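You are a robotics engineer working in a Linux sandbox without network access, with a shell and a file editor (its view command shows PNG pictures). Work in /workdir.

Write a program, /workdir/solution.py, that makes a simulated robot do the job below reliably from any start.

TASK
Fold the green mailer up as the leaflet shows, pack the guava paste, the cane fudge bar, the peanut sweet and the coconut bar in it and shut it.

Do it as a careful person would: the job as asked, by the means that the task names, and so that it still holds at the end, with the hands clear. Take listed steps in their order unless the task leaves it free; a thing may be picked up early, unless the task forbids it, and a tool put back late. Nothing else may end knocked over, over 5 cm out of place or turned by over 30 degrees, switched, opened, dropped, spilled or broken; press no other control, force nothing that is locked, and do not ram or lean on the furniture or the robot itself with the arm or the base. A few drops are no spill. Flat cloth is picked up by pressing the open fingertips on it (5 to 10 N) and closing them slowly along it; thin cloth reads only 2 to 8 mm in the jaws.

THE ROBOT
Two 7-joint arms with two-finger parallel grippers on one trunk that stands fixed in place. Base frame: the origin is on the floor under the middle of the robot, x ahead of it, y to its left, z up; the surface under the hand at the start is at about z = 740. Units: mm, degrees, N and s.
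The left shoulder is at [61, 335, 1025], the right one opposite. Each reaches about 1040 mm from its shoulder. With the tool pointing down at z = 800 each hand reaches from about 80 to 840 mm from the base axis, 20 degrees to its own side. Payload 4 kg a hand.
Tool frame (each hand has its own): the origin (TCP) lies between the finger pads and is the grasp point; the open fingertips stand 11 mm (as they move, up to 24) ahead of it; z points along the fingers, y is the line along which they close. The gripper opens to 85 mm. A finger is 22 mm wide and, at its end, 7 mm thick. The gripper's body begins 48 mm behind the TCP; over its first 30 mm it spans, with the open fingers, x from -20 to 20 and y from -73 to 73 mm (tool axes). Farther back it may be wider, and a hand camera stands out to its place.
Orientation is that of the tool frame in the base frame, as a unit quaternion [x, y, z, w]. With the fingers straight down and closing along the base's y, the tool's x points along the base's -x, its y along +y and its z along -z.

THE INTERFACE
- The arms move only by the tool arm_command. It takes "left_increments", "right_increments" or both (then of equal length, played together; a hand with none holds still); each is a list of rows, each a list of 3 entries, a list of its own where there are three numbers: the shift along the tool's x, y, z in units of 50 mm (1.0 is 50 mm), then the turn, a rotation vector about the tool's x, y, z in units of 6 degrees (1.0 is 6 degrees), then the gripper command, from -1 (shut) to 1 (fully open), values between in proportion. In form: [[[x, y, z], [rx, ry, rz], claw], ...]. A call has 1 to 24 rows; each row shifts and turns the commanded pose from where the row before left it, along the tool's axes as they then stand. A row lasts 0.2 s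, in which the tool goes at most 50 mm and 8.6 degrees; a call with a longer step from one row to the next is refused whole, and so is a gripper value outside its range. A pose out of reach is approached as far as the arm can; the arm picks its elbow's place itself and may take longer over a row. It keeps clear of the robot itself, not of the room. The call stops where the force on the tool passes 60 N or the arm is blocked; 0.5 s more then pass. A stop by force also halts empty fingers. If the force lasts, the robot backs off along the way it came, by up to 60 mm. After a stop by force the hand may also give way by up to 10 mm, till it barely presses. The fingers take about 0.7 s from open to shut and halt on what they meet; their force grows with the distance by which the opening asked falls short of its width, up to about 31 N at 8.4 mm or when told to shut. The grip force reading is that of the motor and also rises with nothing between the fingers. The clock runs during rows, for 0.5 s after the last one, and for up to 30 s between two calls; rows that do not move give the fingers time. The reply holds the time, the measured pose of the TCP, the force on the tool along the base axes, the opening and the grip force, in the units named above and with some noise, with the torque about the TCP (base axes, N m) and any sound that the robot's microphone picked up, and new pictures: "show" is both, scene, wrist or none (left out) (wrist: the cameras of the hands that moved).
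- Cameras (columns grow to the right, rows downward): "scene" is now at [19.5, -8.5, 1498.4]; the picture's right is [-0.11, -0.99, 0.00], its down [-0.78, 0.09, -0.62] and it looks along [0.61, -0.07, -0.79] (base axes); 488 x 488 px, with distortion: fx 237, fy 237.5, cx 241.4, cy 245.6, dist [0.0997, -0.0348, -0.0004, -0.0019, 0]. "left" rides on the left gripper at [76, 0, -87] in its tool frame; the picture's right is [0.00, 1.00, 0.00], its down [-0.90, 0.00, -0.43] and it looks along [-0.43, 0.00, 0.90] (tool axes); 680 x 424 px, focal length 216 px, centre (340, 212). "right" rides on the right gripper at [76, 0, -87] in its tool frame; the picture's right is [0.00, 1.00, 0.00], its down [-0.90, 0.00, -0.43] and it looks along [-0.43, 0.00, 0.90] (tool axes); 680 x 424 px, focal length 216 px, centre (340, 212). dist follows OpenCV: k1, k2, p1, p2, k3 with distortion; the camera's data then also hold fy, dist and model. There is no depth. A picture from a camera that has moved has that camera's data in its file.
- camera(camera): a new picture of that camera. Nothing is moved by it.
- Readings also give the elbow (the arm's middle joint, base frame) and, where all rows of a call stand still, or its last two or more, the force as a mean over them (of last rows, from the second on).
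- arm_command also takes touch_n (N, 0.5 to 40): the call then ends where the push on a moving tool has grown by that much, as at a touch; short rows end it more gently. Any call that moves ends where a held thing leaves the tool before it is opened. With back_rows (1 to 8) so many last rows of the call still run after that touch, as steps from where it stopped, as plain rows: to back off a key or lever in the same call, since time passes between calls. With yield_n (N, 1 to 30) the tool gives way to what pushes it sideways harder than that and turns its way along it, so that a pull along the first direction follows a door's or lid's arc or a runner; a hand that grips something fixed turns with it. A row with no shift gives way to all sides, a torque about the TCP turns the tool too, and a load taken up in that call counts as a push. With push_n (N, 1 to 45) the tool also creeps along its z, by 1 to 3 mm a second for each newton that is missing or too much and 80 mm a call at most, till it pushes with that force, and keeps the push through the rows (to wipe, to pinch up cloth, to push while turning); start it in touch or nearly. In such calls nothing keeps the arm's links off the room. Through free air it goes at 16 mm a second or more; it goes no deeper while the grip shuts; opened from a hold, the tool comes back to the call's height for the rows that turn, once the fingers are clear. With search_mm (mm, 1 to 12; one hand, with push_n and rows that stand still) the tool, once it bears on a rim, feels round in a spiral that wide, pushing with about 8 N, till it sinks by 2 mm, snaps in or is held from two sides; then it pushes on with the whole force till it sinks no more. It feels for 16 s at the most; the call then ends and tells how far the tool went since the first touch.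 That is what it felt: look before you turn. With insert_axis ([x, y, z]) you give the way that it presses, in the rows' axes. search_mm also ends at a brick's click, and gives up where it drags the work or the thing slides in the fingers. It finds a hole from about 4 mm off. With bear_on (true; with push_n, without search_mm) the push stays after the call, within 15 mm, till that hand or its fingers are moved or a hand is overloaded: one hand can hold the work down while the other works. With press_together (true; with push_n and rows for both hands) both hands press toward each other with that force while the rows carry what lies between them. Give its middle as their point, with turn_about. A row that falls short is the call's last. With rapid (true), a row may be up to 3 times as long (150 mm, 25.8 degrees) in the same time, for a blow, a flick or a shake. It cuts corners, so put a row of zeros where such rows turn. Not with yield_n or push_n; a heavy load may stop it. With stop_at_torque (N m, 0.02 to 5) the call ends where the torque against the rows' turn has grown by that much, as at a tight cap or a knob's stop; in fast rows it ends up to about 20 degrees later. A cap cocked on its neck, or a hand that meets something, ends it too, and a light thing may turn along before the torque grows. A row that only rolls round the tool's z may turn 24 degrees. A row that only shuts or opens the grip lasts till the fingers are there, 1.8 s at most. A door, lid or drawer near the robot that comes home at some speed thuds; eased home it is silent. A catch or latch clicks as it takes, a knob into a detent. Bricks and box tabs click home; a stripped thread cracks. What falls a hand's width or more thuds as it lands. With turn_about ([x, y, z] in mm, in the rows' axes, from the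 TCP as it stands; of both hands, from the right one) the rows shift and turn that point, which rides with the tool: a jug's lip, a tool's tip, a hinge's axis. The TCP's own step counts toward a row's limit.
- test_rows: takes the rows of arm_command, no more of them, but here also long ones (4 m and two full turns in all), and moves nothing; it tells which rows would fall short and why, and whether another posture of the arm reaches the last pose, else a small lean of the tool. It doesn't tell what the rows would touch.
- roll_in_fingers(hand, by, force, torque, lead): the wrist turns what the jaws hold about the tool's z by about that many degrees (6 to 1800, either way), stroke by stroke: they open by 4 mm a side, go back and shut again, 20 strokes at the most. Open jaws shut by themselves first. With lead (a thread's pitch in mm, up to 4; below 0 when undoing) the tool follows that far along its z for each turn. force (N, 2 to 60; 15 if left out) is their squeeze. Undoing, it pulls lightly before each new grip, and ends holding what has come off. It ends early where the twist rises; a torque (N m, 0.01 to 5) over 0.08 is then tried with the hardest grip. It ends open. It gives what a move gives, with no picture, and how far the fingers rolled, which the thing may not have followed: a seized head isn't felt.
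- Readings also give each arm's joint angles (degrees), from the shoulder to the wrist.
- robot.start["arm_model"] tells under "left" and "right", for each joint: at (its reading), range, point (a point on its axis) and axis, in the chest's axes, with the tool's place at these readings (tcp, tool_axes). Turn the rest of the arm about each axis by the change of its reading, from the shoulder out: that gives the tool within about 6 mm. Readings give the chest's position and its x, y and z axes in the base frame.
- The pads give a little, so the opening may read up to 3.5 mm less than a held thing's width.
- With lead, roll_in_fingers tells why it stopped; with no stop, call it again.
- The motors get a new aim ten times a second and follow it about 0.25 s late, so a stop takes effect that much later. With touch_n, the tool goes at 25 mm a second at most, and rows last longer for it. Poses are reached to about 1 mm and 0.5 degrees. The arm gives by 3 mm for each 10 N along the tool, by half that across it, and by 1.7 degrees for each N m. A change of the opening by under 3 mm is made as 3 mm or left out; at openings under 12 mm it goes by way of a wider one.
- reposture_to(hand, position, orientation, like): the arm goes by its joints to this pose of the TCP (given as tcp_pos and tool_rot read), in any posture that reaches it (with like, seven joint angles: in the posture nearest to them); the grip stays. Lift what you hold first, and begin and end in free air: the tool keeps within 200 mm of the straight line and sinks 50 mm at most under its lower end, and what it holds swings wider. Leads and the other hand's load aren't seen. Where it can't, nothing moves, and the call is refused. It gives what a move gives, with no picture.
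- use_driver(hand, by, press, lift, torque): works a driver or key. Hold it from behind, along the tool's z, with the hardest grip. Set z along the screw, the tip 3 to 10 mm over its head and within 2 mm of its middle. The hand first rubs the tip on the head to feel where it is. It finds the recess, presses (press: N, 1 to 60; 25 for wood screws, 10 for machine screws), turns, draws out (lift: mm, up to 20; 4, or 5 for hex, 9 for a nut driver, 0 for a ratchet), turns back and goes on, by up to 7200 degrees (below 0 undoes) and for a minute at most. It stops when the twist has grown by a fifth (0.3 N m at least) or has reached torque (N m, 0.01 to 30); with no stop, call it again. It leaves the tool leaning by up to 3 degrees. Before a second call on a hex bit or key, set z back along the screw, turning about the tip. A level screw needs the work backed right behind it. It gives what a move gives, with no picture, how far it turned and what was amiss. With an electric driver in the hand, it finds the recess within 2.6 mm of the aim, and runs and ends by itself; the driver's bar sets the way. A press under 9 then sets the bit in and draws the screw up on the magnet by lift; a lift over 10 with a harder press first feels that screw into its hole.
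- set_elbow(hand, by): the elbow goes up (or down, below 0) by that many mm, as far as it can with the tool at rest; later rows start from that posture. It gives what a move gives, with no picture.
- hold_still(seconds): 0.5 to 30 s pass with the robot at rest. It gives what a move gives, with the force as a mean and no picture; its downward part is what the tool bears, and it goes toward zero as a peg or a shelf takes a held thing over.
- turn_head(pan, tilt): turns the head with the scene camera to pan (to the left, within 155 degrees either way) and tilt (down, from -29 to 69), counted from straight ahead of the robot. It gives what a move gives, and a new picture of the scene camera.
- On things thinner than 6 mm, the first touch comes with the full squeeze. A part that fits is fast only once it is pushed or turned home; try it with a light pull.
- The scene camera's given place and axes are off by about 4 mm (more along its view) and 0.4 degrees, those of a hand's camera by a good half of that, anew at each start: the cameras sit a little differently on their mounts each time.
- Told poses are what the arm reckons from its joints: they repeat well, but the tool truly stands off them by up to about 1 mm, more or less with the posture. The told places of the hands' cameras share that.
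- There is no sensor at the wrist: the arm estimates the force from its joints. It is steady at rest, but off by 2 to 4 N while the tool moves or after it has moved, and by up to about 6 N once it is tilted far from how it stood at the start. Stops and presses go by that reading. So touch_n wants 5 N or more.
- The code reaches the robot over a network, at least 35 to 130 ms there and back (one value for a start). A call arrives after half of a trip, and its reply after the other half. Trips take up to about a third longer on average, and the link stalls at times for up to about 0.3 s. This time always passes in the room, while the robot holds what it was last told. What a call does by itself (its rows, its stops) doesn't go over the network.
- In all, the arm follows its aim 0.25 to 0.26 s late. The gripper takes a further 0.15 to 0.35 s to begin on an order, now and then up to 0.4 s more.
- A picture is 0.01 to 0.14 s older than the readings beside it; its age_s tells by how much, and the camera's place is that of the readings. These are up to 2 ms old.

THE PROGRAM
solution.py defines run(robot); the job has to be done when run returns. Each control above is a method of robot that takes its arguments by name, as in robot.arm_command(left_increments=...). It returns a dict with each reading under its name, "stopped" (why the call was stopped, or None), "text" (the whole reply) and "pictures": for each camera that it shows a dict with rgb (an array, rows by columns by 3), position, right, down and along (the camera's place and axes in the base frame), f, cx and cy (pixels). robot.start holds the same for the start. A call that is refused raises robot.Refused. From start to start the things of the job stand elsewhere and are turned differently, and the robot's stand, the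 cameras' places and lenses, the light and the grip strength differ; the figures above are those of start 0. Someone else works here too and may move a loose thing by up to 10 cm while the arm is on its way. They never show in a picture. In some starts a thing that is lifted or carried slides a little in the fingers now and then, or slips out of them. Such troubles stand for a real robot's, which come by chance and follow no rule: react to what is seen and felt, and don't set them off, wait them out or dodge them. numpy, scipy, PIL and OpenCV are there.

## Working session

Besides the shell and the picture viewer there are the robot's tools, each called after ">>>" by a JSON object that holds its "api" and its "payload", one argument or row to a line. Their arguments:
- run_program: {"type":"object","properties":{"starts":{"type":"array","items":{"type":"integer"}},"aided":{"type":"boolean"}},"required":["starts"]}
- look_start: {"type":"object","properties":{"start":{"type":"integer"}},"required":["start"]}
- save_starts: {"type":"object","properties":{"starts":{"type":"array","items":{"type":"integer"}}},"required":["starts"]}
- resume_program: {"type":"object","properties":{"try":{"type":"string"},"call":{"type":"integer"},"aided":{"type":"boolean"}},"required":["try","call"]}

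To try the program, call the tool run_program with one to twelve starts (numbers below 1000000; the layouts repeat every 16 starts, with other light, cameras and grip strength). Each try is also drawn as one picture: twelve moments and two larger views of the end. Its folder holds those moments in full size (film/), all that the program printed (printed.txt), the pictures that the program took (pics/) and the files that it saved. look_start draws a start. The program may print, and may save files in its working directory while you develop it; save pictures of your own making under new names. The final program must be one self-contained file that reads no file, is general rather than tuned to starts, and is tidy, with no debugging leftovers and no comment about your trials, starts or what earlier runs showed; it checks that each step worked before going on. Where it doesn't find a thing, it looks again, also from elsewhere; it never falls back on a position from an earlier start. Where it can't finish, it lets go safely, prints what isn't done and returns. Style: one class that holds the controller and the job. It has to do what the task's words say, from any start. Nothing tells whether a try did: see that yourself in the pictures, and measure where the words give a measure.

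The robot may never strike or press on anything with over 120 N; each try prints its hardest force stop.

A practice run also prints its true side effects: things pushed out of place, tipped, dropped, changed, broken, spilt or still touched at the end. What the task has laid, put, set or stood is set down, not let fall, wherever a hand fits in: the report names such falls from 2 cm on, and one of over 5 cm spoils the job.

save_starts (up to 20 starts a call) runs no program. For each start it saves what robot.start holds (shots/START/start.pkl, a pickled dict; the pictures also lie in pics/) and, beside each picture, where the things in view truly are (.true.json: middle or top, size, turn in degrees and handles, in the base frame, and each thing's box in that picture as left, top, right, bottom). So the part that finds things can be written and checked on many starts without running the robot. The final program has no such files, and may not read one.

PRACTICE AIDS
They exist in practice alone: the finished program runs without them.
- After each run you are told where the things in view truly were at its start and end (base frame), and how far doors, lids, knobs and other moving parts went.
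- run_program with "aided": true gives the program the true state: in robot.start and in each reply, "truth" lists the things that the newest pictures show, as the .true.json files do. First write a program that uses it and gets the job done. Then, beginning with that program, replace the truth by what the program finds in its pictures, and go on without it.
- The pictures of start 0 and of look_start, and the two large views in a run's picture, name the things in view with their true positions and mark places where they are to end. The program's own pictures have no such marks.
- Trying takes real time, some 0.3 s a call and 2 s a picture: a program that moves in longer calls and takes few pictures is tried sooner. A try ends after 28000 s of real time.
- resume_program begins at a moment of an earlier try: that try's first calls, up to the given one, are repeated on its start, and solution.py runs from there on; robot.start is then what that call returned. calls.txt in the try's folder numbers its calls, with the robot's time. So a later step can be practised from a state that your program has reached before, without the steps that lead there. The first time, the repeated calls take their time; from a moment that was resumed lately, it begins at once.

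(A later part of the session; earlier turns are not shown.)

View /workdir/runs/025_start16/film.png

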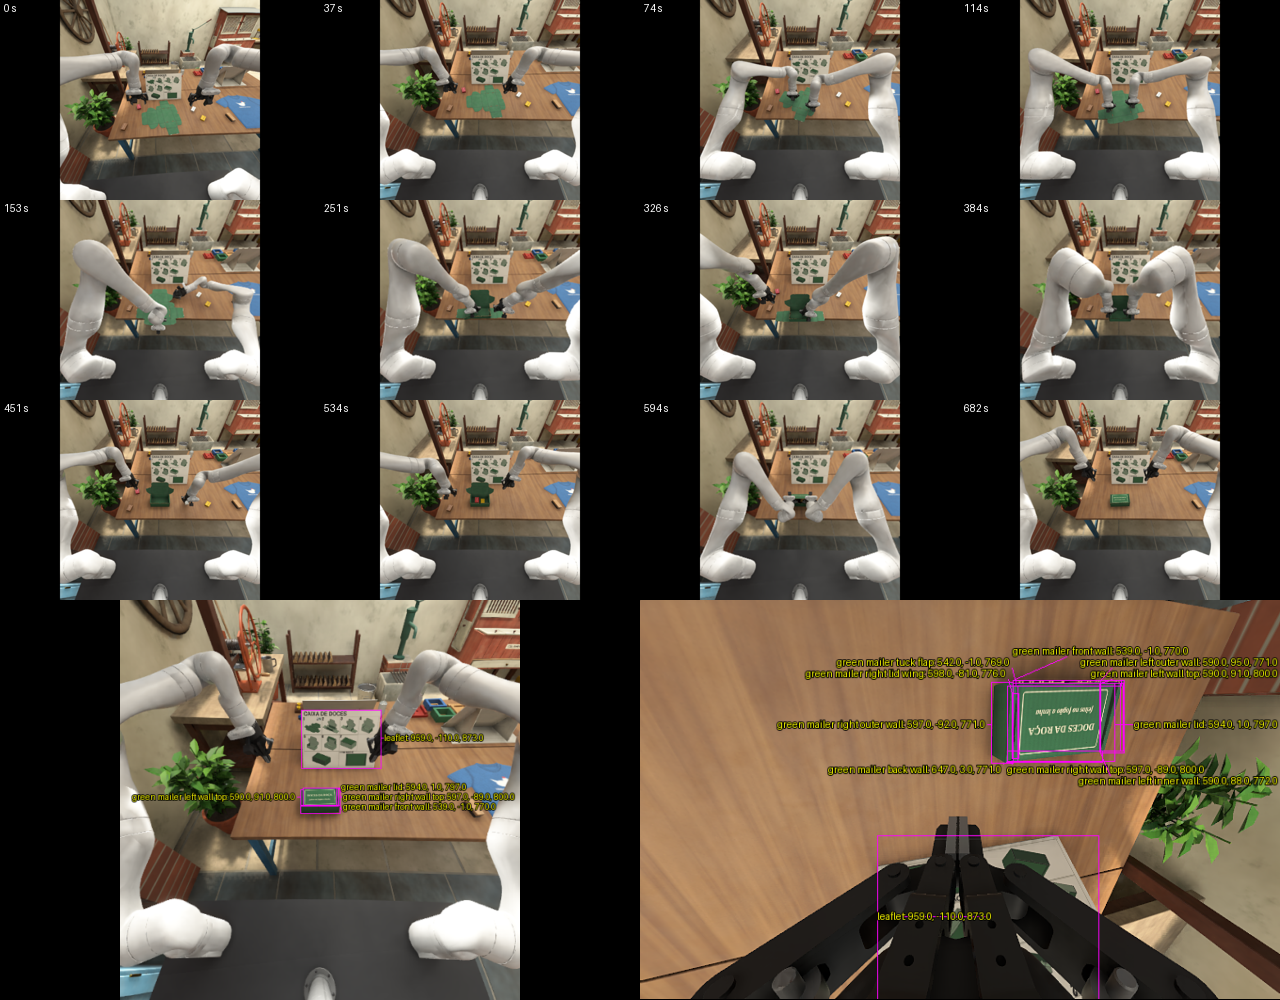

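```bash
cd /workdir && ls && wc -l src/*.py && cat mk.sh && cat src/a_head.py src/b_motion.py
```

```text
__pycache__
dev
f2.sh
flt.sh
jt.py
lg.sh
mk.sh
mont.py
pics
rl.sh
runs
sa.sh
sg.sh
shots
solution.py
src
start0
sur
tmp
  116 src/a_head.py
  117 src/b_motion.py
  225 src/c_vision.py
   88 src/d_vision2.py
  720 src/e_job.py
 1266 total
#!/bin/bash
cd /workdir; cat src/[a-e]_*.py "$@" > solution.py
"""Fold the green mailer, pack the four sweets in it and shut it.

Box coordinates: u runs along the mailer's long side, v from its front wall to its lid and h up from the
table. A hand, and the side of the box that it works on, is k = 1 (right) or k = -1 (left).
"""
import cv2
import numpy as np
from scipy.linalg import block_diag
from scipy.optimize import minimize
from scipy.spatial.transform import Rotation

HANDS = {1: 'right', -1: 'left'}
CAMERAS = ('scene', 'left', 'right')
MOUNT_SPREAD = {'scene': (4, 0.4), 'left': (2.3, 0.25), 'right': (2.3, 0.25)}  # mm and degrees
TABLE = 740.0
UP = np.array([0.0, 0.0, 1.0])
DOWN = np.diag([-1.0, 1.0, -1.0])  # fingers down, closing along y, camera toward the robot
ELBOW_OUT = [-35, 38, -75, 88, 35, 84, 138]  # joint angles to start work from
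ELBOW_OUT_CAMERA_IN = [-25, 70, -92, 65, 68, 97, 40]
SHOULDER = np.array([61, 335, 1025])
WRIST = 310  # from the TCP back to the wrist
ARM = 705  # from the shoulder to the wrist, nearly stretched
SKIN = 1.25  # half the card's thickness
TIP = 24.2  # the shut fingertips stand this far ahead of the TCP
CREASE_TIME = 16  # seconds that a wall is held overbent, so that it springs back to upright
HALF_SHUT = 56  # the lid's angle while the tuck flap is folded
PIVOT = (0, 48)  # the middle of the flat blank
WORK_ZONE = [(-245, 245, 15, 122), (0, 290, 122, 232)]  # the table that the hands need while they fold

# The hand as balls (x, y, z, radius) in its tool frame, and the open box as blocks (middle, half size).
HAND_SHAPE = [(0, 0, -100, 55), (0, 0, -170, 58), (0, 0, -245, 58), (0, 0, -320, 60), (78, 0, -98, 34), (-42, 0, -100, 28),
              *[(x, side * y, z, radius) for side in (1, -1)
                for x, y, z, radius in ((58, 25, -158, 42), (0, 50, -66, 36), (0, 48, -28, 28))]]
OPEN_BOX = [((0, 0, 0), (97, 60, 60)), ((0, 55, 0), (131, 15, 160)), ((0, 55, 0), (80, 22, 218))]

# The die-cut blank. Panel: (parent, point on its crease, axis of the crease, outline).
PANELS = {
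    'base': (None, None, None, [(-93, -54), (93, -54), (93, 54), (-93, 54)]),
    'front': ('base', (0, -54), (-1, 0), [(-89.5, -111.5), (89.5, -111.5), (89.5, -54), (-89.5, -54)]),
    'back': ('base', (0, 54), (1, 0), [(-89.5, 54), (89.5, 54), (89.5, 112), (-89.5, 112)]),
    'lid': ('back', (0, 112), (1, 0), [(-83, 112), (83, 112), (83, 217), (-83, 217)]),
    'tuck': ('lid', (0, 217), (1, 0), [(-77.5, 217), (77.5, 217), (77.5, 249), (71.5, 261.5), (58, 268),
                                       (-58, 268), (-71.5, 261.5), (-77.5, 249)]),
}
EAR = [(89.5, 57), (136, 57), (139, 61), (139, 93), (114.5, 107.5), (89.5, 109)]
SIDE = {
    'front ear': ('front', 89.5, [(u, -v) for u, v in EAR]),
    'back ear': ('back', 89.5, EAR),
    'outer': ('base', 93, [(93, -55), (151, -55), (151, 55), (93, 55)]),
    'top': ('outer', 151, [(151, -51), (158, -51), (158, 51), (151, 51)]),
    'inner': ('top', 158, [(158, -51), (213.5, -48), (213.5, 48), (158, 51)]),
    'wing': ('lid', 83, [(83, 113), (98, 119), (110, 129), (122.5, 144), (130.5, 159), (130.5, 192), (83, 209.5)]),
}
PANELS.update({(name, k): ((parent, k) if parent in SIDE else parent, (crease * k, 0), (0, -k),
                           [(u * k, v) for u, v in outline])
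               for k in HANDS for name, (parent, crease, outline) in SIDE.items()})

# Sweet: length, width, height, whether its wrapper is dark with light print, and the ranges of its top's
# redness (log r/g) and yellowness (log gg/rb) against the table's.
SWEETS = {
    'coconut bar': (68, 34, 18, False, (-0.45, -0.13), (-0.15, 0.08)),
    'peanut sweet': (58, 38, 18, False, (-0.35, -0.04), (0.07, 3.0)),
    'guava paste': (66, 40, 20, True, (0.15, 3.0), (-3.0, -0.3)),
    'cane fudge bar': (64, 38, 20, True, (-0.14, 0.15), (-0.22, 0.35)),
}


def sind(angle):
    return np.sin(np.radians(angle))


def cosd(angle):
    return np.cos(np.radians(angle))


def wrap(angle, period=360):
    return (angle + period / 2) % period - period / 2


def rot(axis, angle):
    """Matrix of a turn by angle degrees about axis."""
    return cv2.Rodrigues(np.asarray(axis, float) * np.radians(angle) / np.linalg.norm(axis))[0]


def reach(opening):
    """How far the fingertips stand ahead of the TCP at this opening."""
    return np.sqrt(57.5 ** 2 - (opening / 2 - 5.5) ** 2) - 33


class Job:
    """The controller and the job. A step that can't be finished raises RuntimeError."""

    def __init__(self, robot):
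        self.robot = robot
        self.state = robot.start
        self.aim = {k: self.pose(k) for k in HANDS}
        self.grip = {k: min(85.0, self.width(k)) for k in HANDS}
        self.mount = {camera: np.zeros(6) for camera in CAMERAS}
        self.mount_certainty = np.eye(18)
        self.box = np.zeros(3)
        self.angles = dict.fromkeys(PANELS, 0.0)
        self.rim, self.face = self.samples()
        self.sweets = {}
        self.packed = []
        self.edge = None
        self.table_views = []
        self.clicks = 0

    def pose(self, k):
        hand = HANDS[k]
        return (np.array(self.state[hand + '_tcp_pos'], float),
                Rotation.from_quat(self.state[hand + '_tool_rot']).as_matrix())

    def width(self, k):
        return float(self.state[HANDS[k] + '_gripper_width'])

    # ---------------------------------------------------------------- moving

    def note(self, reply):
        self.state = reply
        self.clicks += reply['text'].count('click')

    def path(self, k, way, step, turn):
        """One pose a row through the waypoints (position, orientation, opening); what is left out stays."""
        now, poses = (*self.aim[k], self.grip[k]), []
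        for point in way:
            goal = [old if new is None else new for old, new in zip(now, (*point, None, None))]
            shift = np.asarray(goal[0], float) - now[0]
            twist = Rotation.from_matrix(now[1].T @ goal[1]).as_rotvec()
            count = int(max(np.linalg.norm(shift) / step, np.degrees(np.linalg.norm(twist)) / turn) - 1e-6) + 1
            poses += [(now[0] + shift * i / count, now[1] @ cv2.Rodrigues(twist * i / count)[0], goal[2])
                      for i in range(1, count + 1)]
            now = poses[-1]
        return poses or [now]

    def row(self, k, position, orientation, opening):
        last_position, last_orientation = self.aim[k]
        self.aim[k], self.grip[k] = (position, orientation), opening
        return [(last_orientation.T @ (position - last_position) / 50).round(6).tolist(),
                (Rotation.from_matrix(last_orientation.T @ orientation).as_rotvec(degrees=True) / 6).round(6).tolist(),
                float(np.clip(opening / 42.5 - 1, -1, 1))]

    def move_both(self, ways, step=45, turn=8, rest=0, loaded=False, **options):
        """Play each hand's waypoints together, step mm and turn degrees a row, then rest so many rows.

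        Returns False where a touch ended the move or, in a loaded move, the load left the fingers.
        """
        paths = {k: self.path(k, way, step, turn) for k, way in ways.items()}
        count = max(map(len, paths.values())) + rest
        paths = {k: poses + poses[-1:] * (count - len(poses)) for k, poses in paths.items()}
        for first in range(0, count, 24):
            rows = {HANDS[k] + '_increments': [self.row(k, *pose) for pose in poses[first:first + 24]]
                    for k, poses in paths.items()}
            self.note(self.robot.arm_command(**rows, **options))
            stopped, text = self.state['stopped'], self.state['text']
            if not stopped and 'short by' not in text:
                continue
            aimed, self.aim = self.aim, {k: self.pose(k) for k in HANDS}
            if stopped and 'held thing' in text and not loaded:
                done = first + int(text.split('in row ')[1].split()[0].strip(':,')) - 1
                rest_of_way = {k: paths[k][done:] if k in paths else [aimed[k]] for k in HANDS}
                return self.move_both(rest_of_way, max(step, 25), turn, **options)
            if stopped and ('held thing' in text or 'touch_n' in options):
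                return False
            raise RuntimeError(stopped or 'a pose is out of reach')
        return True

    def move(self, k, *way, **options):
        return self.move_both({k: way}, **options)

    def wait(self, seconds):
        self.note(self.robot.hold_still(seconds=seconds))

    def raised(self, k, by):
        return (self.aim[k][0] + UP * by,)

    def drawn_back(self, k, by):
        return (self.aim[k][0] - self.aim[k][1][:, 2] * by,)

    def reposture(self, k, position, orientation, like):
        self.state = self.robot.reposture_to(hand=HANDS[k], position=[float(x) for x in position],
                                             orientation=Rotation.from_matrix(orientation).as_quat().tolist(), like=like)
        self.aim[k] = np.array(position, float), orientation

    def go_home(self):
        """Both hands high over the table's sides, fingers down, each arm with its elbow out and its wrist unwound."""
        self.move_both({k: [self.raised(k, max(0, TABLE + 200 - self.aim[k][0][2])),
                            (np.array([520, -330 * k, 1070]),)] for k in HANDS})
        for k in HANDS:
            self.reposture(k, self.aim[k][0], DOWN, ELBOW_OUT)

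    def withdraw(self):
        """Let go and bring both hands clear, wherever they are."""
        self.aim = {k: self.pose(k) for k in HANDS}
        self.move_both({k: [(None, None, max(self.grip[k], self.width(k) + 22) if self.width(k) > 1.5 else None)]
                        for k in HANDS}, rest=4)
        self.move_both({k: [self.drawn_back(k, 90)] for k in HANDS}, step=20)
        self.go_home()

    # ---------------------------------------------------------------- poses in box coordinates

    def axes(self):
        return rot(UP, self.box[2])

    def at(self, u, v, h):
        return np.array([*self.box[:2], TABLE]) + self.axes() @ [u, v, h]

    def local(self, k):
        return self.axes().T @ (self.pose(k)[0] - self.at(0, 0, 0))

    def shifted(self, k, u, v, h):
        return (self.aim[k][0] + self.axes() @ [u, v, h],)

    def lean(self, k, tilt=0, toward=0, yaw=0):
        """Fingers down and closing along u, the wrist leaning by tilt toward an azimuth (0 outward, 90 the lid)."""
        axis = [-sind(toward), k * cosd(toward), 0]
        return self.axes() @ rot(axis, tilt) @ rot(UP, 90 + k * yaw) @ DOWN

    def tip_at(self, u, v, h, orientation, opening=0):
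        """The waypoint that puts the middle of the fingertips at a point."""
        return self.at(u, v, h) - orientation[:, 2] * reach(opening), orientation, opening

    def touch(self, point, into, orientation):
        """The waypoint at which the shut fingertips touch the plane through point, going along into."""
        normal = self.axes() @ into
        x, y, z = orientation.T @ normal
        proud = 11 * abs(x) + max(7 * abs(y), 12 * abs(y) - 6 * z)
        return self.at(*point) - orientation[:, 2] * TIP - normal * proud, orientation, 0

    def perch(self, k):
        """The waypoint beside the box from which the hand's camera looks down on it."""
        return self.tip_at(215 * k, 50, 135, self.lean(k, 15))
```

```bash
cd /workdir && cat src/c_vision.py
```

```text
    # ---------------------------------------------------------------- pictures

    def picture(self, camera):
        return self.view(camera, self.robot.camera(camera=camera)['pictures'][camera])

    @staticmethod
    def view(camera, picture):
        """A picture with its camera's data and with what in it is green card and what is table."""
        rgb = np.asarray(picture['rgb'], np.float32)
        red, green, blue = cv2.split(cv2.GaussianBlur(rgb, (0, 0), 0.8))
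        tint = (green - red) / (green + red + 12)
        wood = (tint < -0.04) & (red > blue + 14)
        return dict(camera=camera, rgb=rgb, place=np.array(picture['position'], float),
                    axes=np.array([picture['right'], picture['down'], picture['along']], float),
                    focal=np.array([picture['f'], picture.get('fy', picture['f'])], float),
                    centre=np.array([picture['cx'], picture['cy']]) - 0.5, lens=picture.get('dist'),
                    contrast=rgb[..., 1] - rgb[..., 0],
                    green=((tint > 0.06) & (green > blue + 2)).astype(np.float32),
                    wood=wood.astype(np.float32), table=np.median(rgb[wood] if wood.any() else rgb[0], 0))

    def project(self, view, points, mount=None):
        """Pixels and depths of points. mount: how the camera sits off its told place (mm) and axes (degrees)."""
        mount = self.mount[view['camera']] if mount is None else mount
        local = ((points - view['place']) @ view['axes'].T - mount[:3]) @ cv2.Rodrigues(np.radians(mount[3:]))[0]
        depth = local[..., 2]
        x, y = np.moveaxis(np.clip(local[..., :2] / np.maximum(depth, 1)[..., None], -20, 20), -1, 0)
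        if view['lens'] is not None:
            k1, k2, p1, p2, k3 = view['lens']
            r = np.minimum(x * x + y * y, 2.5)
            gain = 1 + r * (k1 + r * (k2 + r * k3))
            x, y = x * gain + 2 * p1 * x * y + p2 * (r + 2 * x * x), y * gain + p1 * (r + 2 * y * y) + 2 * p2 * x * y
        pixels = np.stack([x, y], -1) * view['focal'] + view['centre']
        return pixels, depth

    @staticmethod
    def read(image, pixels):
        """The image's values at an array (rows, columns, 2) of pixels, zero outside it."""
        return cv2.remap(image, pixels.astype(np.float32), None, cv2.INTER_LINEAR)

    def from_above(self, view, layer, xs, ys, height):
        """A layer of the view, laid on a level plane: rows along xs, columns along ys."""
        grid = np.stack(np.broadcast_arrays(xs[:, None], ys[None], TABLE + height), -1)
        pixels, depth = self.project(view, grid)
        pixels[depth < 10] = -9
        return self.read(view[layer], pixels)

    # ---------------------------------------------------------------- finding the mailer

    @staticmethod
    def samples():
        """Points along the panels' outlines (panel, point, outward normal) and on their faces (panel, point)."""
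        rim, face = [], []
        for index, (*_, outline) in enumerate(PANELS.values()):
            corners = np.array(outline, float)
            for a, b in zip(corners, np.roll(corners, -1, 0)):
                length = np.linalg.norm(b - a)
                normal = np.array([b[1] - a[1], a[0] - b[0]]) / length
                normal *= np.sign(normal @ (a - corners.mean(0)))
                count = int(length // 5) + 1
                rim += [(index, *(a + (b - a) * (i + 0.5) / count), 0, *normal, 0) for i in range(count)]
            contour = corners.astype(np.float32)
            face += [(index, u, v, 0) for u in range(-209, 212, 22) for v in range(-99, 269, 22)
                     if cv2.pointPolygonTest(contour, (u, v), True) > 2]
        rim, face = np.array(rim), np.array(face, float)
        return (rim[:, 0].astype(int), rim[:, 1:4], rim[:, 4:]), (face[:, 0].astype(int), face[:, 1:])

    @staticmethod
    def fold(box, angles):
        """Turn and shift of each panel, for a box pose (x, y, yaw) and the creases' angles."""
        placed = {'base': (rot(UP, box[2]), np.array([box[0], box[1], TABLE + SKIN]))}
        for name, (parent, point, axis, _) in list(PANELS.items())[1:]:
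            turn, shift = placed[parent]
            bend, point = rot([*axis, 0], angles[name]), np.array([*point, 0.0])
            placed[name] = turn @ bend, shift + turn @ (point - bend @ point)
        return [np.array(part) for part in zip(*placed.values())]

    def outline(self, folded, pick=slice(None)):
        """Points of the panels' outlines, and the outward normals there."""
        panel, point, normal = (part[pick] for part in self.rim)
        turn, shift = folded[0][panel], folded[1][panel]
        return np.einsum('nij,nj->ni', turn, point + 0.5 * normal) + shift, np.einsum('nij,nj->ni', turn, normal)

    def silhouette(self, view, folded):
        pixels, depth = self.project(view, self.outline(folded)[0])
        mask = np.zeros(view['green'].shape, np.uint8)
        for index in range(len(PANELS)):
            corners = pixels[(self.rim[0] == index) & (depth > 10)]
            if len(corners) > 2:
                cv2.fillPoly(mask, [np.round(corners * 8).astype(np.int32)], 1, shift=3)
        return mask

    def match(self, view, folded, window):
        """Where the picture turns from green to wood, within window mm of the expected silhouette."""
        points, normals = self.outline(folded)
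        pixels, depth = self.project(view, points)
        along = np.cross(folded[0][self.rim[0]][:, :, 2], normals)
        across = (self.project(view, points + along)[0] - pixels) @ [[0, 1], [-1, 0]]
        across /= np.linalg.norm(across, axis=1)[:, None] + 1e-9
        across *= np.sign(np.sum(across * (self.project(view, points + normals)[0] - pixels), 1))[:, None]
        covered = self.read(self.silhouette(view, folded), pixels[:, None] + across[:, None] * [[-2.5], [2], [4]])
        pick = np.flatnonzero((depth > 40) & (covered[:, 0] > 0) & (covered[:, 1:].max(1) == 0))
        if not len(pick):
            return pick, pixels[pick], across[pick], depth[pick]
        pixels, across, scale = pixels[pick], across[pick], depth[pick] / view['focal'][0]
        offsets = np.arange(-30, 30.1, 0.5)
        line = pixels[:, None] + across[:, None] * offsets[:, None]
        inside = np.float32([[0, 1, 1, 1, 1, 0, 0, 0, 0, 0, 0, 0, 0]]) / 4
        contrast = self.read(view['contrast'], line)
        step = cv2.filter2D(contrast, -1, np.float32([[1, 2, 3, 3, 2, 0, -2, -3, -3, -2, -1]]) / 11)
        clear = ((cv2.filter2D(self.read(view['green'], line), -1, inside) > 0.6)
                 & (cv2.filter2D(self.read(view['wood'], line), -1, inside[:, ::-1]) > 0.6))
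        far = np.abs(offsets) / np.clip(window / scale, 2, 26)[:, None]
        peak = (step >= np.roll(step, 1, 1)) & (step > np.roll(step, -1, 1))
        score = step * (clear & peak & (far < 1)) * (1 - 0.5 * far)
        rows = np.flatnonzero(score.max(1) > 8)
        best = score.argmax(1)[rows]
        before, at, after = (step[rows, best + i] for i in (-1, 0, 1))
        offset = offsets[best] + 0.25 * (before - after) / (before - 2 * at + after)
        return pick[rows], pixels[rows] + across[rows] * offset[:, None], across[rows], scale[rows]

    def fit(self, views, loose=(), calibrate=False):
        """Fit the box pose and the loose creases to the green outline. Returns how uncertain the pose is left (mm).

        To calibrate is to fit the cameras' mounts as well, adding to what earlier pictures told of them.
        """
        cameras = CAMERAS if calibrate else ()
        spread = np.r_[10, 10, 5, [6] * len(loose), np.ravel([np.repeat(MOUNT_SPREAD[camera], 3) for camera in cameras])]
        prior = np.r_[self.box, [self.angles[name] for name in loose], np.ravel([self.mount[camera] for camera in cameras])]
        known = block_diag(np.eye(3 + len(loose)), *[self.mount_certainty] * calibrate)

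        def unpack(x):
            mounts = dict(zip(cameras, x[3 + len(loose):].reshape(-1, 6)))
            return x[:3], {**self.angles, **dict(zip(loose, x[3:]))}, {**self.mount, **mounts}

        def misses(x):
            box, angles, mounts = unpack(x)
            folded, parts = self.fold(box, angles), []
            for view, (pick, seen, across, scale) in zip(views, matches):
                pixels = self.project(view, self.outline(folded, pick)[0], mounts[view['camera']])[0]
                parts.append(np.sum((pixels - seen) * across, 1) * scale / np.hypot(0.6, 0.4 * scale))
            return np.concatenate(parts)

        x = prior.copy()
        for window in (14, 8, 5, 3):
            box, angles, self.mount = unpack(x)
            matches = [self.match(view, self.fold(box, angles), window) for view in views]
            miss = misses(x)
            slope = np.array([(misses(x + 0.01 * spread * unit) - miss) / 0.01 for unit in np.eye(len(x))]).T
            change = np.zeros(len(x))
            for softness in np.geomspace(window, window / 3, 6):
                weight = 0.25 / (1 + ((miss + slope @ change) / softness) ** 2) ** 2
                normal = slope.T @ (slope * weight[:, None]) + known
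                change = -np.linalg.solve(normal, slope.T @ (weight * miss) + known @ ((x - prior) / spread))
            x += change * spread
        self.box, self.angles, self.mount = unpack(x)
        variance = np.linalg.inv(normal)
        if calibrate:
            self.mount_certainty = np.linalg.inv(variance[-18:, -18:])
        return np.max(np.sqrt(np.diag(variance))[:3] * spread[:3] * [1, 1, 2])

    def cover(self, views, boxes):
        """For each box pose, the shares of the card's area that the views show as green and as wood."""
        turn, shift = self.fold(np.zeros(3), self.angles)
        panel, point = self.face
        u, v, z = (np.einsum('nij,nj->ni', turn[panel], point) + shift[panel]).T
        x, y, yaw = np.asarray(boxes).T[:, :, None]
        points = np.stack(np.broadcast_arrays(x + u * cosd(yaw) - v * sind(yaw), y + u * sind(yaw) + v * cosd(yaw), z), -1)
        shares = np.zeros((2, len(points)))
        for view in views:
            pixels, depth = self.project(view, points)
            pixels[depth < 10] = -9
            shares += [self.read(view[layer], pixels).mean(1) for layer in ('green', 'wood')]
        return shares / len(views)

    def search(self, views, span, turn):
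        """Coarse to fine search for the box pose, within span mm and turn degrees of the one believed."""
        for shift_step, turn_step in ((span / 6, min(8, turn / 3)), (span / 24, 2.5), (2.5, 1)):
            shifts = np.arange(-span, span + 0.1, shift_step)
            grid = np.stack(np.meshgrid(shifts, shifts, np.arange(-turn, turn + 0.1, turn_step)), -1).reshape(-1, 3)
            green, wood = self.cover(views, self.box + grid)
            self.box = self.box + grid[np.argmax(green - wood - 1e-5 * np.abs(grid).sum(1))]
            span, turn = shift_step * 1.25, turn_step * 1.25

    def likeliest(self, views, name, candidates):
        """The angle of a crease as believed, unless one of the candidates explains the pictures clearly better."""
        values = []
        for view in views:
            pixel_area = (np.linalg.norm(view['place'] - self.at(0, 0, 30)) / view['focal'][0]) ** 2
            value = 1.4 * view['green'] - 0.6 * view['wood'] - 0.4
            values.append(value * min(pixel_area, 3))
        candidates, scores = [self.angles[name], *candidates], []
        for angle in candidates:
            folded = self.fold(self.box, {**self.angles, name: angle})
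            scores.append(sum(value[self.silhouette(view, folded) > 0].sum() for view, value in zip(views, values)))
        scores[0] += 400
        return candidates[int(np.argmax(scores))]

    def look(self, *hands, check=()):
        """Find the mailer anew with the head's and these hands' cameras, and measure the creases to check."""
        views = [self.picture(camera) for camera in ('scene', *(HANDS[k] for k in hands))]
        loose = [name for name, angle in self.angles.items() if name in ('front', 'back', 'lid') and angle > 20]
        if self.angles['back'] > 20:
            loose = list(dict.fromkeys([*loose, 'lid', ('wing', 1), ('wing', -1)]))
        start, fits = (self.box, self.angles), []
        for turn in (0, 40, 180):
            self.box, self.angles = start[0], dict(start[1])
            if turn:
                self.search(views, 132, turn)
            if not fits or self.off(fits[0][2]) > 7:
                doubt = self.fit(views, loose)
                for name in check:
                    self.angles[name] = self.likeliest(views, name, range(-10, 101, 10))
                if check:
                    doubt = self.fit(views, loose)
                green, wood = self.cover(views, [self.box])[:, 0]
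                clear = doubt < 3 and green > 0.2 and wood < (0.12 + 0.03 * len(self.packed)) * green
                fits.append((clear, green - wood - 0.04 * bool(turn), self.box, self.angles))
            clear, _, self.box, self.angles = max(fits, key=lambda fit: fit[:2])
            if clear and turn:
                if not any(self.angles.values()):
                    self.fit(views, calibrate=True)
                return
        self.box, self.angles = start
        raise RuntimeError('the mailer is not seen clearly')
```

```bash
cd /workdir && cat src/d_vision2.py && sed -n 1,300p src/e_job.py
```

```text
    # ---------------------------------------------------------------- finding the sweets and the table's edge

    @staticmethod
    def wrapper(name, points, blur):
        """The light parts of a sweet's top at points in its own plane, less their mean, and which points count."""
        length, width, _, printed = SWEETS[name][:4]
        a, b = points[..., 0], points[..., 1]

        def block(half_length, half_width, offset=0.0):
            return 0.5 - 0.5 * np.tanh(np.maximum(np.abs(a) - half_length, np.abs(b - offset) - half_width) / blur)

        model, used = block(length / 2, width / 2), block(length / 2 + 7, width / 2 + 7) > 0.5
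        if printed:
            model = (block(length / 2 - 2.2, width / 2 - 2.2) - block(length / 2 - 3.4, width / 2 - 3.4)
                     + 0.55 * block(25, 3.3, 3) + 0.4 * block(19, 2, -9.3))
            used = block(length / 2 + 1, width / 2 + 1) > 0.5
        return used * (model - model[used].mean()), used

    def tops(self, view, name, centre, span, step, floor):
        """The level of a sweet's top seen from above: its xs and ys, its log colours and its light parts."""
        height, printed = SWEETS[name][2:4]
        xs, ys = (c + np.arange(-s, s + 0.1, step) for c, s in zip(centre, span))
        top = np.log(self.from_above(view, 'rgb', xs, ys, floor + height) + 10)
        light = cv2.GaussianBlur(top[..., 1], (0, 0), 1 / step)
        disc = cv2.getStructuringElement(cv2.MORPH_ELLIPSE, (int(14 / step) | 1,) * 2)
        return xs, ys, top, cv2.morphologyEx(light, cv2.MORPH_TOPHAT, disc) if printed else light

    def spot(self, view, name, centre, span, floor=0.0):
        """How well (0 to 1) the best match for a sweet within span of centre fits, and its pose (x, y, yaw)."""
        printed, *ranges = SWEETS[name][3:]
        xs, ys, top, light = self.tops(view, name, centre, np.add(span, 46), 2.0, floor)
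        fitting = cv2.erode(top.max(2), np.ones((13, 13))) > np.log(45)
        tint = (cv2.blur(top, (13, 13)) - np.log(view['table'] + 10)) @ [[1, -1], [-1, 2], [0, -1]]
        for values, (low, high) in zip(np.moveaxis(tint, -1, 0), ranges):
            fitting &= (low < values) & (values < high)
        grid = np.stack(np.meshgrid(*[np.arange(-46, 47, 2.0)] * 2, indexing='ij'), -1)
        yaws, scores = range(0, 360 if printed else 180, 10), []
        for yaw in yaws:
            model, used = self.wrapper(name, grid @ rot(UP, yaw)[:2, :2], 2.0)
            mean, square, product = (cv2.filter2D(image, -1, kernel.astype(np.float32)) for image, kernel in
                                     ((light, used / used.sum()), (light ** 2, used / used.sum()), (light, model)))
            scores.append(fitting * product / np.sqrt((square - mean ** 2 + 0.04 ** 2) * used.sum() * np.sum(model ** 2)))
        scores, found = np.array(scores)[:, 23:-23, 23:-23], [(0.0, None)]
        while len(found) < 5 and scores.max() > 0.3:
            turn, i, j = np.unravel_index(np.argmax(scores), scores.shape)
            found.append(self.settle(view, name, np.array([xs[i + 23], ys[j + 23], yaws[turn]]), floor))
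            scores[:, max(0, i - 12):i + 13, max(0, j - 12):j + 13] = 0
        return max(found, key=lambda match: match[0])

    def settle(self, view, name, pose, floor):
        """Refine a sweet's pose; its match is that of the worst fitting half of its top."""
        light = self.tops(view, name, pose[:2], (60, 60), 1.0, floor)[3]
        grid = np.stack(np.meshgrid(np.arange(-41, 41.1), np.arange(-27, 27.1)), -1)
        model, used = self.wrapper(name, grid, 1.6)

        def likeness(change, part):
            seen = self.read(light, (grid @ rot(UP, pose[2] + change[2])[:2, :2].T + change[:2] + 60)[..., ::-1])[part]
            return np.mean((seen - seen.mean()) * model[part]) / np.sqrt((seen.var() + 0.04 ** 2) * model[part].var())

        change = minimize(lambda change: -likeness(change, used), np.zeros(3), method='Nelder-Mead', options=dict(
            initial_simplex=np.vstack([np.zeros(3), np.diag([1.5, 1.5, 4])]), xatol=0.1)).x
        return min(likeness(change, used & (side * grid[..., i] > 0)) for i in (0, 1) for side in (1, -1)), pose + change

    def sight(self, views, name, centre, span, floor=0.0):
        """The pose of a sweet in the view that shows it best, or None."""
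        score, pose = max((self.spot(view, name, centre, span, floor) for view in views), key=lambda match: match[0])
        return pose if score > (0.35 if SWEETS[name][3] else 0.7) else None

    def find_edge(self, views):
        """The table's front edge as x at y = 0 and its slope dx/dy, or None."""
        xs, ys = np.arange(300.0, 600), np.arange(-320.0, 321, 8)
        points = []
        for view in views:
            rgb = cv2.blur(self.from_above(view, 'rgb', xs, ys, 0), (1, 3))
            redness = (rgb[..., 0] - rgb[..., 2]) * (rgb[..., 0] > rgb[..., 1])
            wood = cv2.blur(self.from_above(view, 'wood', xs, ys, 0), (1, 25))
            shown = self.from_above({**view, 'all': np.ones_like(view['wood'])}, 'all', xs, ys, 0) > 0.99
            bare = cv2.dilate(self.from_above(view, 'green', xs, ys, 0), np.ones((15, 1))) == 0
            step = (np.roll(redness, -3, 0) - np.roll(redness, 3, 0)) * (np.roll(wood, -16, 0) > 0.9) * np.roll(shown, 6, 0) * bare
            step[:8] = step[-30:] = 0
            step = cv2.GaussianBlur(step, (1, 7), 0)
            points += [(xs[step[:, j].argmax()], y) for j, y in enumerate(ys) if step[:, j].max() > 15]
        if len(points) < 20:
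            return None
        x, y = np.array(points).T
        near = max((np.abs(x - x0 - slope * y) < 2.5 for slope in np.arange(-0.15, 0.15, 0.01) for x0 in xs[::2]), key=np.sum)
        return np.polyfit(y[near], x[near], 1)[::-1] if near.sum() >= 20 else None

    # ---------------------------------------------------------------- surveying the table

    def scan(self, spread=220):
        """Pictures of the table from both hands, first of its near half, then, turned round, of its far half."""
        views = []
        for x, z, tilt, yaw in ((560, 1030, 0, 0), (660, 975, -12, 179)):
            turned = {k: rot([0, 1, 0], tilt) @ rot(UP, -k * yaw) @ DOWN for k in HANDS}
            self.move_both({k: [([x, -spread * k, z], turned[k], 85)] for k in HANDS}, rest=2)
            views += [self.picture(camera) for camera in CAMERAS]
        self.move_both({k: [([540, -280 * k, 1030], DOWN)] for k in HANDS})
        return views

    def find_sweets(self, names, views=None):
        """Note where these sweets lie on the table, looking from other places for those not seen."""
        for spread in (220, 380, 130):
            views = views or self.scan(spread)
            for name in names:
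                self.sweets[name] = self.sight([view for view in views if view['camera'] != 'scene'], name,
                                               (self.edge[0] + 260, 0), (240, 560))
            self.table_views, views = views, None
            names = [name for name in names if self.sweets[name] is None]
            if not names:
                return
        raise RuntimeError('not found: ' + ', '.join(names))

    def survey(self):
        """Find the flat mailer, which also shows how the cameras sit on their mounts, the table's edge and the sweets."""
        self.state = self.robot.turn_head(pan=0, tilt=52)
        self.go_home()
        views = self.scan()
        self.box = np.array([610.0, 0, 0])
        self.search(views, 220, 180)
        self.fit(views)
        doubt = self.fit(views, calibrate=True)
        green, wood = self.cover(views, [self.box])[:, 0]
        if doubt > 3 or green < 0.3 or wood > 0.1 * green:
            raise RuntimeError('the mailer is not found')
        self.edge = self.find_edge(views[1:3])
        if self.edge is None:
            raise RuntimeError("the table's edge is not found")
        self.find_sweets(list(SWEETS), views)

    def at_edge(self, inset):
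        """The box pose square to the table's edge, lid away from the robot, its middle so far from the edge."""
        return np.array([self.edge[0] + inset, 0, -90 - np.degrees(np.arctan(self.edge[1]))])

    def station(self):
        """The box pose at which it is packed and shut."""
        return np.array([max(590, self.edge[0] + 80), 0, -90])

    def off(self, pose):
        """How far (mm) the box is from a pose; along the table's edge counts less."""
        return np.linalg.norm(np.r_[self.box[:2] - pose[:2], wrap(self.box[2] - pose[2])] * [1, 0.4, 2])

    # ---------------------------------------------------------------- handling the sweets

    @staticmethod
    def grasp(pose, lean, height, size, opening=None):
        """The waypoint whose fingertips, once closed to size, stand so high over the table at pose (x, y, yaw)."""
        level = rot(UP, pose[2]) @ DOWN
        orientation = level @ rot([0, 1, 0], -lean)
        tip = np.array([*pose[:2], TABLE + height + 11 * sind(abs(lean))]) + 3 * level[:, 0]
        return tip - orientation[:, 2] * reach(size), orientation, opening

    def possible(self, k, name, pose, lean, size, box):
        """Whether hand k reaches a grasp, clear of the other sweets and of the open box (a pose, or None)."""
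        position, orientation, _ = self.grasp(pose, lean, 3, size)
        wrist = position - WRIST * orientation[:, 2] - SHOULDER * [1, -k, 1]
        if max(np.linalg.norm(wrist + up) for up in (0, 100 * UP, -110 * orientation[:, 2])) > ARM:
            return False
        fingers = [(x, side * (min(85, size + 30) / 2 + 5), 14, 8) for x in (-6, 6) for side in (1, -1)]
        balls = np.array(HAND_SHAPE + fingers)
        centres = position + balls[:, :3] @ orientation.T - [0, 0, TABLE]
        blocks = [(other, (0, 0, 0), np.array(SWEETS[key][:3]) * [0.5, 0.5, 1])
                  for key, other in self.sweets.items() if key != name and other is not None]
        blocks += [(box, *block) for block in OPEN_BOX if box is not None]
        for place, middle, half in blocks:
            local = (centres - [*place[:2], 0]) @ rot(UP, place[2]) - middle
            if (np.linalg.norm(np.maximum(np.abs(local) - half, 0), axis=1) < balls[:, 3]).any():
                return False
        return True

    def plan_grasp(self, name, pose, box, to_pack=True):
        """Hand, turn from the sweet's length, lean and width of a grasp, or None. To pack, it is across the width."""
        k = 1 if pose[1] < (0 if box is None else box[1]) else -1
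        leans, turns, yaws = ((12,), (0, 180), (-165, 20)) if to_pack else (
            (12, -12, 24, -24, 34, -34), (0, 180, 90, 270), (-255, 10))
        for lean in leans:
            for turn in turns:
                size, yaw = SWEETS[name][turn % 180 == 0], (k * (pose[2] + turn) - yaws[0]) % 360 + yaws[0]
                if yaw <= yaws[1] and self.possible(k, name, (*pose[:2], k * yaw), lean, size, box):
                    return k, k * yaw - pose[2], lean, size
        return None

    def lane(self, k, x, y):
        """The nearest place to x, y at which hand k may turn as it likes beside the open box."""
        middle = self.box[1] if self.angles['outer', k] else 0
        return np.array([x, middle - k * max(255, k * (middle - y))])

    def travel(self, k, goal, lean, height, size, opening=None, **options):
        """Go to a grasp (x, y, yaw) by the lane beside the box. The hand turns where the arm has room to."""
        def at(place, yaw=goal[2]):
            return self.grasp((*place[:2], yaw), lean, height, size, opening)

        x, y, z = self.aim[k][0]
        way = [(np.r_[self.lane(k, x, y), z],)]
        if not np.allclose(at(goal)[1], self.aim[k][1], atol=0.15):
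            corner = self.lane(k, min(x, 600), y)
            way += [(np.r_[corner, z],), *[at(corner, yaw) for yaw in np.linspace(self.yaw(k), goal[2], 4)[1:]]]
        return self.move(k, *way, at(self.lane(k, *goal[:2])), at(goal), **options)

    def yaw(self, k):
        """The hand's yaw, counted the way that its wrist is free to turn."""
        orientation = self.aim[k][1]
        return k * ((k * np.degrees(np.arctan2(-orientation[0, 1], orientation[1, 1])) + 290) % 360 - 290)

    def retire(self, k):
        """Take the hand up and into its lane, facing ahead."""
        self.move(k, self.raised(k, max(0, TABLE + 125 - self.aim[k][0][2])))
        self.travel(k, np.r_[self.lane(k, min(self.aim[k][0][0], 600), 0), 0], 0, 125, 0)

    def take(self, name, plan):
        """Pick a sweet up, looking at it on the way down. Returns whether the hand has it."""
        k, turn, lean, size = plan
        opening, pose = min(85, size + 30), self.sweets[name]

        def over(height, opening=None):
            return self.grasp(pose + [0, 0, turn], lean, height, size, opening)

        def hover(distance):
            position, orientation, _ = over(3)
            return position - orientation[:, 2] * distance, orientation, opening

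        self.move(k, self.raised(k, max(0, TABLE + 120 - self.aim[k][0][2])))
        above = np.r_[pose[:2] + hover(110)[0][:2] - hover(0)[0][:2], pose[2] + turn]
        self.travel(k, above, lean, 110 * cosd(lean), size, opening, rest=1)
        for distance in (40, 0):
            seen = self.sight([self.picture(HANDS[k])], name, pose[:2], (130, 130))
            change = None if seen is None else np.r_[seen[:2] - pose[:2], wrap(seen[2] - pose[2], 180)]
            if seen is None or np.abs(change).max() > 15:
                self.sweets[name] = seen
                self.move(k, hover(110))
                return False
            pose = pose + change
            self.move(k, hover(distance), step=25, rest=1)
        self.sweets[name] = None
        self.move(k, *[over(3, size + 6)] * 3, over(3, size - 3), rest=4)
        if abs(self.width(k) - size) < 4 and self.move(k, over(32), step=10, rest=1, loaded=True):
            if self.width(k) > size - 2.4:
                return True
        self.release(k, size + 20)
        return False

    def release(self, k, opening):
        self.move(k, (None, None, min(85, opening)), rest=3)
        self.move(k, self.raised(k, max(20, TABLE + 125 - self.aim[k][0][2])), step=25, rest=1)

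    def shift_sweet(self, name, keep_off, box):
        """Set a sweet down on the nearest bare spot from which it can be packed, clear of the points to keep off."""
        start = self.sweets[name]
        plan = self.plan_grasp(name, start, box, to_pack=False)
        if plan is None:
            raise RuntimeError(f'the {name} is out of reach')
        k, turn, lean, size = plan
        xs, ys = np.arange(self.edge[0], 780, 10), -k * np.arange(210.0, 540, 10)
        bare = np.max([self.from_above(view, 'wood', xs, ys, 0) for view in self.table_views], 0) > 0.5
        bare |= np.hypot(xs[:, None] - start[0], ys - start[1]) < 70
        bare = cv2.erode(bare.astype(np.uint8), np.ones((9, 9)), borderValue=0)
        keep_off = np.vstack([keep_off, *[self.zone([(-35, 35, -30, 30)], pose) for other, pose in self.sweets.items()
                                          if other != name and pose is not None]])
        places = sorted((np.array([xs[i], ys[j], start[2]]) for i, j in np.argwhere(bare)),
                        key=lambda place: np.linalg.norm(place - start))
        for place in places:
            if (np.linalg.norm(keep_off - place[:2], axis=1).min() > 55
                    and self.possible(k, name, place + [0, 0, turn], lean, size, box)
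                    and all(self.plan_grasp(name, place + [12, 12 * k, yaw], self.station() if box is None else box)
                            for yaw in (-6, 6))):
                break
        else:
            raise RuntimeError(f'there is no free place for the {name}')
        if self.take(name, plan):
            goal = place + [0, 0, turn]
            if (self.travel(k, goal, lean, 32, size, step=25, loaded=True)
                    and self.move(k, self.grasp(goal, lean, 3, size), step=8, loaded=True)):
                self.sweets[name] = place
            self.release(k, size + 16)

    def pack_sweet(self, name, plan):
        """Put a sweet in the box, across it. The first two lie on the floor and the others on them."""
        k, _, lean, size = plan
        u = (-29, 27, -31, 30)[len(self.packed)]
        floor = 2 * SKIN + (SWEETS[self.packed[-2]][2] if len(self.packed) > 1 else 0)

        def place(u, v):
            return np.r_[self.at(u, v, 0)[:2], self.box[2] + 90]

        def carry(u, v, height, step):
            return self.move(k, self.grasp(place(u, v), lean, height, size), step=step, loaded=True)

        if not self.take(name, plan):
            return
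        carried = self.travel(k, place(255 * k, -20), lean, 32, size, step=30, loaded=True)
        if carried:
            self.look(-k)
        carried = (carried and carry(150 * k, -20, 32, 30) and carry(140 * k, -15, 72, 30) and carry(u, 2, 72, 30)
                   and carry(u, 2, floor + 17, 20) and carry(u, 2, floor + 3, 6))
        self.release(k, size + 7)
        inside = self.sight([self.picture(HANDS[k])], name, self.box[:2], (40, 75), floor)
        self.move(k, self.grasp(place(255 * k, -20), lean, 120, size))
        if carried or inside is not None:
            self.packed.append(name)

    def pack(self):
        for name in SWEETS:
            for _ in range(7):
                if name in self.packed:
                    break
                if self.sweets[name] is None:
                    self.find_sweets([name])
                k = 1 if self.sweets[name][1] < self.box[1] else -1
                self.retire(-k)
                self.watch(-k)
                plan = self.plan_grasp(name, self.sweets[name], self.box)
                if plan is None:
                    self.shift_sweet(name, self.zone([(-170, 170, -150, 330)], self.box), self.box)
                else:
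                    self.pack_sweet(name, plan)
            if name not in self.packed:
                raise RuntimeError(f'the {name} is not in the box')

    # ---------------------------------------------------------------- bringing the blank to the table's edge

    @staticmethod
    def zone(rectangles, pose):
        """Points of the table all over these rectangles (u from, u to, v from, v to) at a pose."""
        points = [(u, v) for u0, u1, v0, v1 in rectangles
                  for u in np.linspace(u0, u1, 25) for v in np.linspace(v0, v1, 25)]
        return points @ rot(UP, pose[2])[:2, :2].T + pose[:2]

    def route(self, goal):
        """Poses through which the blank slides. A wide turn is made where little of it hangs over the edge."""
        turn = wrap(goal[2] - self.box[2])
        yaws = self.box[2] + np.linspace(0, turn, int(abs(turn) / 12) + 2)
        turning = [np.r_[[self.edge[0] + 175, 0] - rot(UP, yaw)[:2, :2] @ PIVOT, yaw] for yaw in yaws]
        return [self.box, *(turning if abs(turn) > 40 else []), np.r_[goal[:2], yaws[-1]]]

    def clear_way(self, stops):
        """Shift the sweets that are in the way of the blank or the hands, or awkward to take once the box stands."""
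        poses = [pose for a, b in zip(stops, stops[1:]) for pose in np.linspace(a, b, 8)]
        swept = np.vstack([self.rim[1][::2, :2] @ rot(UP, pose[2])[:2, :2].T + pose[:2] for pose in poses])
        keep_off = np.vstack([swept, self.zone(WORK_ZONE, stops[-1])])
        shifted = False
        for name, (length, width, *_) in SWEETS.items():
            for _ in range(5):
                if self.sweets[name] is None:
                    self.find_sweets([name])
                pose = self.sweets[name]
                local = np.abs((keep_off - pose[:2]) @ rot(UP, pose[2])[:2, :2])
                in_the_way = (local < [length / 2 + 8, width / 2 + 8]).all(1).any()
                if not in_the_way and self.plan_grasp(name, pose, self.station()):
                    break
                self.shift_sweet(name, keep_off, None)
                self.retire(1 if pose[1] < 0 else -1)
                shifted = True
            else:
                raise RuntimeError(f'the {name} stays in the way')
        return shifted

    def drag(self, stops):
        """Slide the mailer through these poses under both hands, pulling on until the arms' give is made up."""
        poses = [pose for a, b in zip([self.box, *stops], stops)
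                 for pose in np.linspace(a, b, int(np.linalg.norm((b - a) * [1, 1, 2.5]) / 15) + 2)[1:]]
        tips = {k: self.local(k)[:2] for k in HANDS}
        ways = {k: [(np.r_[pose[:2] + rot(UP, pose[2])[:2, :2] @ tips[k], self.aim[k][0][2]],) for pose in poses]
                for k in HANDS}
        self.move_both(ways)
        for _ in range(4):
            behind = {k: (ways[k][-1][0] - self.pose(k)[0]) * [1, 1, 0] for k in HANDS}
            if max(map(np.linalg.norm, behind.values())) < 1.5:
                break
            self.move_both({k: [(self.aim[k][0] + behind[k],)] for k in HANDS})
        self.move_both({k: [(np.r_[self.pose(k)[0][:2], self.aim[k][0][2]],)] for k in HANDS})
        self.box = stops[-1]

    def slide(self, tips, stops):
        """Press on the flat blank at tips and drag it, for as long as the fingertips stay where they were put."""
        self.move_both({k: [self.tip_at(*tips[k], 60, DOWN), self.tip_at(*tips[k], 12, DOWN)] for k in HANDS})
        self.move_both({k: [self.tip_at(*tips[k], -6, DOWN)] for k in HANDS}, step=8)
        for _ in range(4):
            self.look(1, -1)
            if self.off(stops[-1]) < 2.5 or max(np.linalg.norm(self.local(k)[:2] - tips[k]) for k in HANDS) > 14:
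                break
            self.drag(stops)
            stops = stops[-1:]
        self.move_both({k: [self.raised(k, 20), self.raised(k, 125)] for k in HANDS})

    def position(self):
        """Slide the blank to where its front wall overhangs the table's edge."""
        goal = self.at_edge(50)
        for _ in range(12):
```

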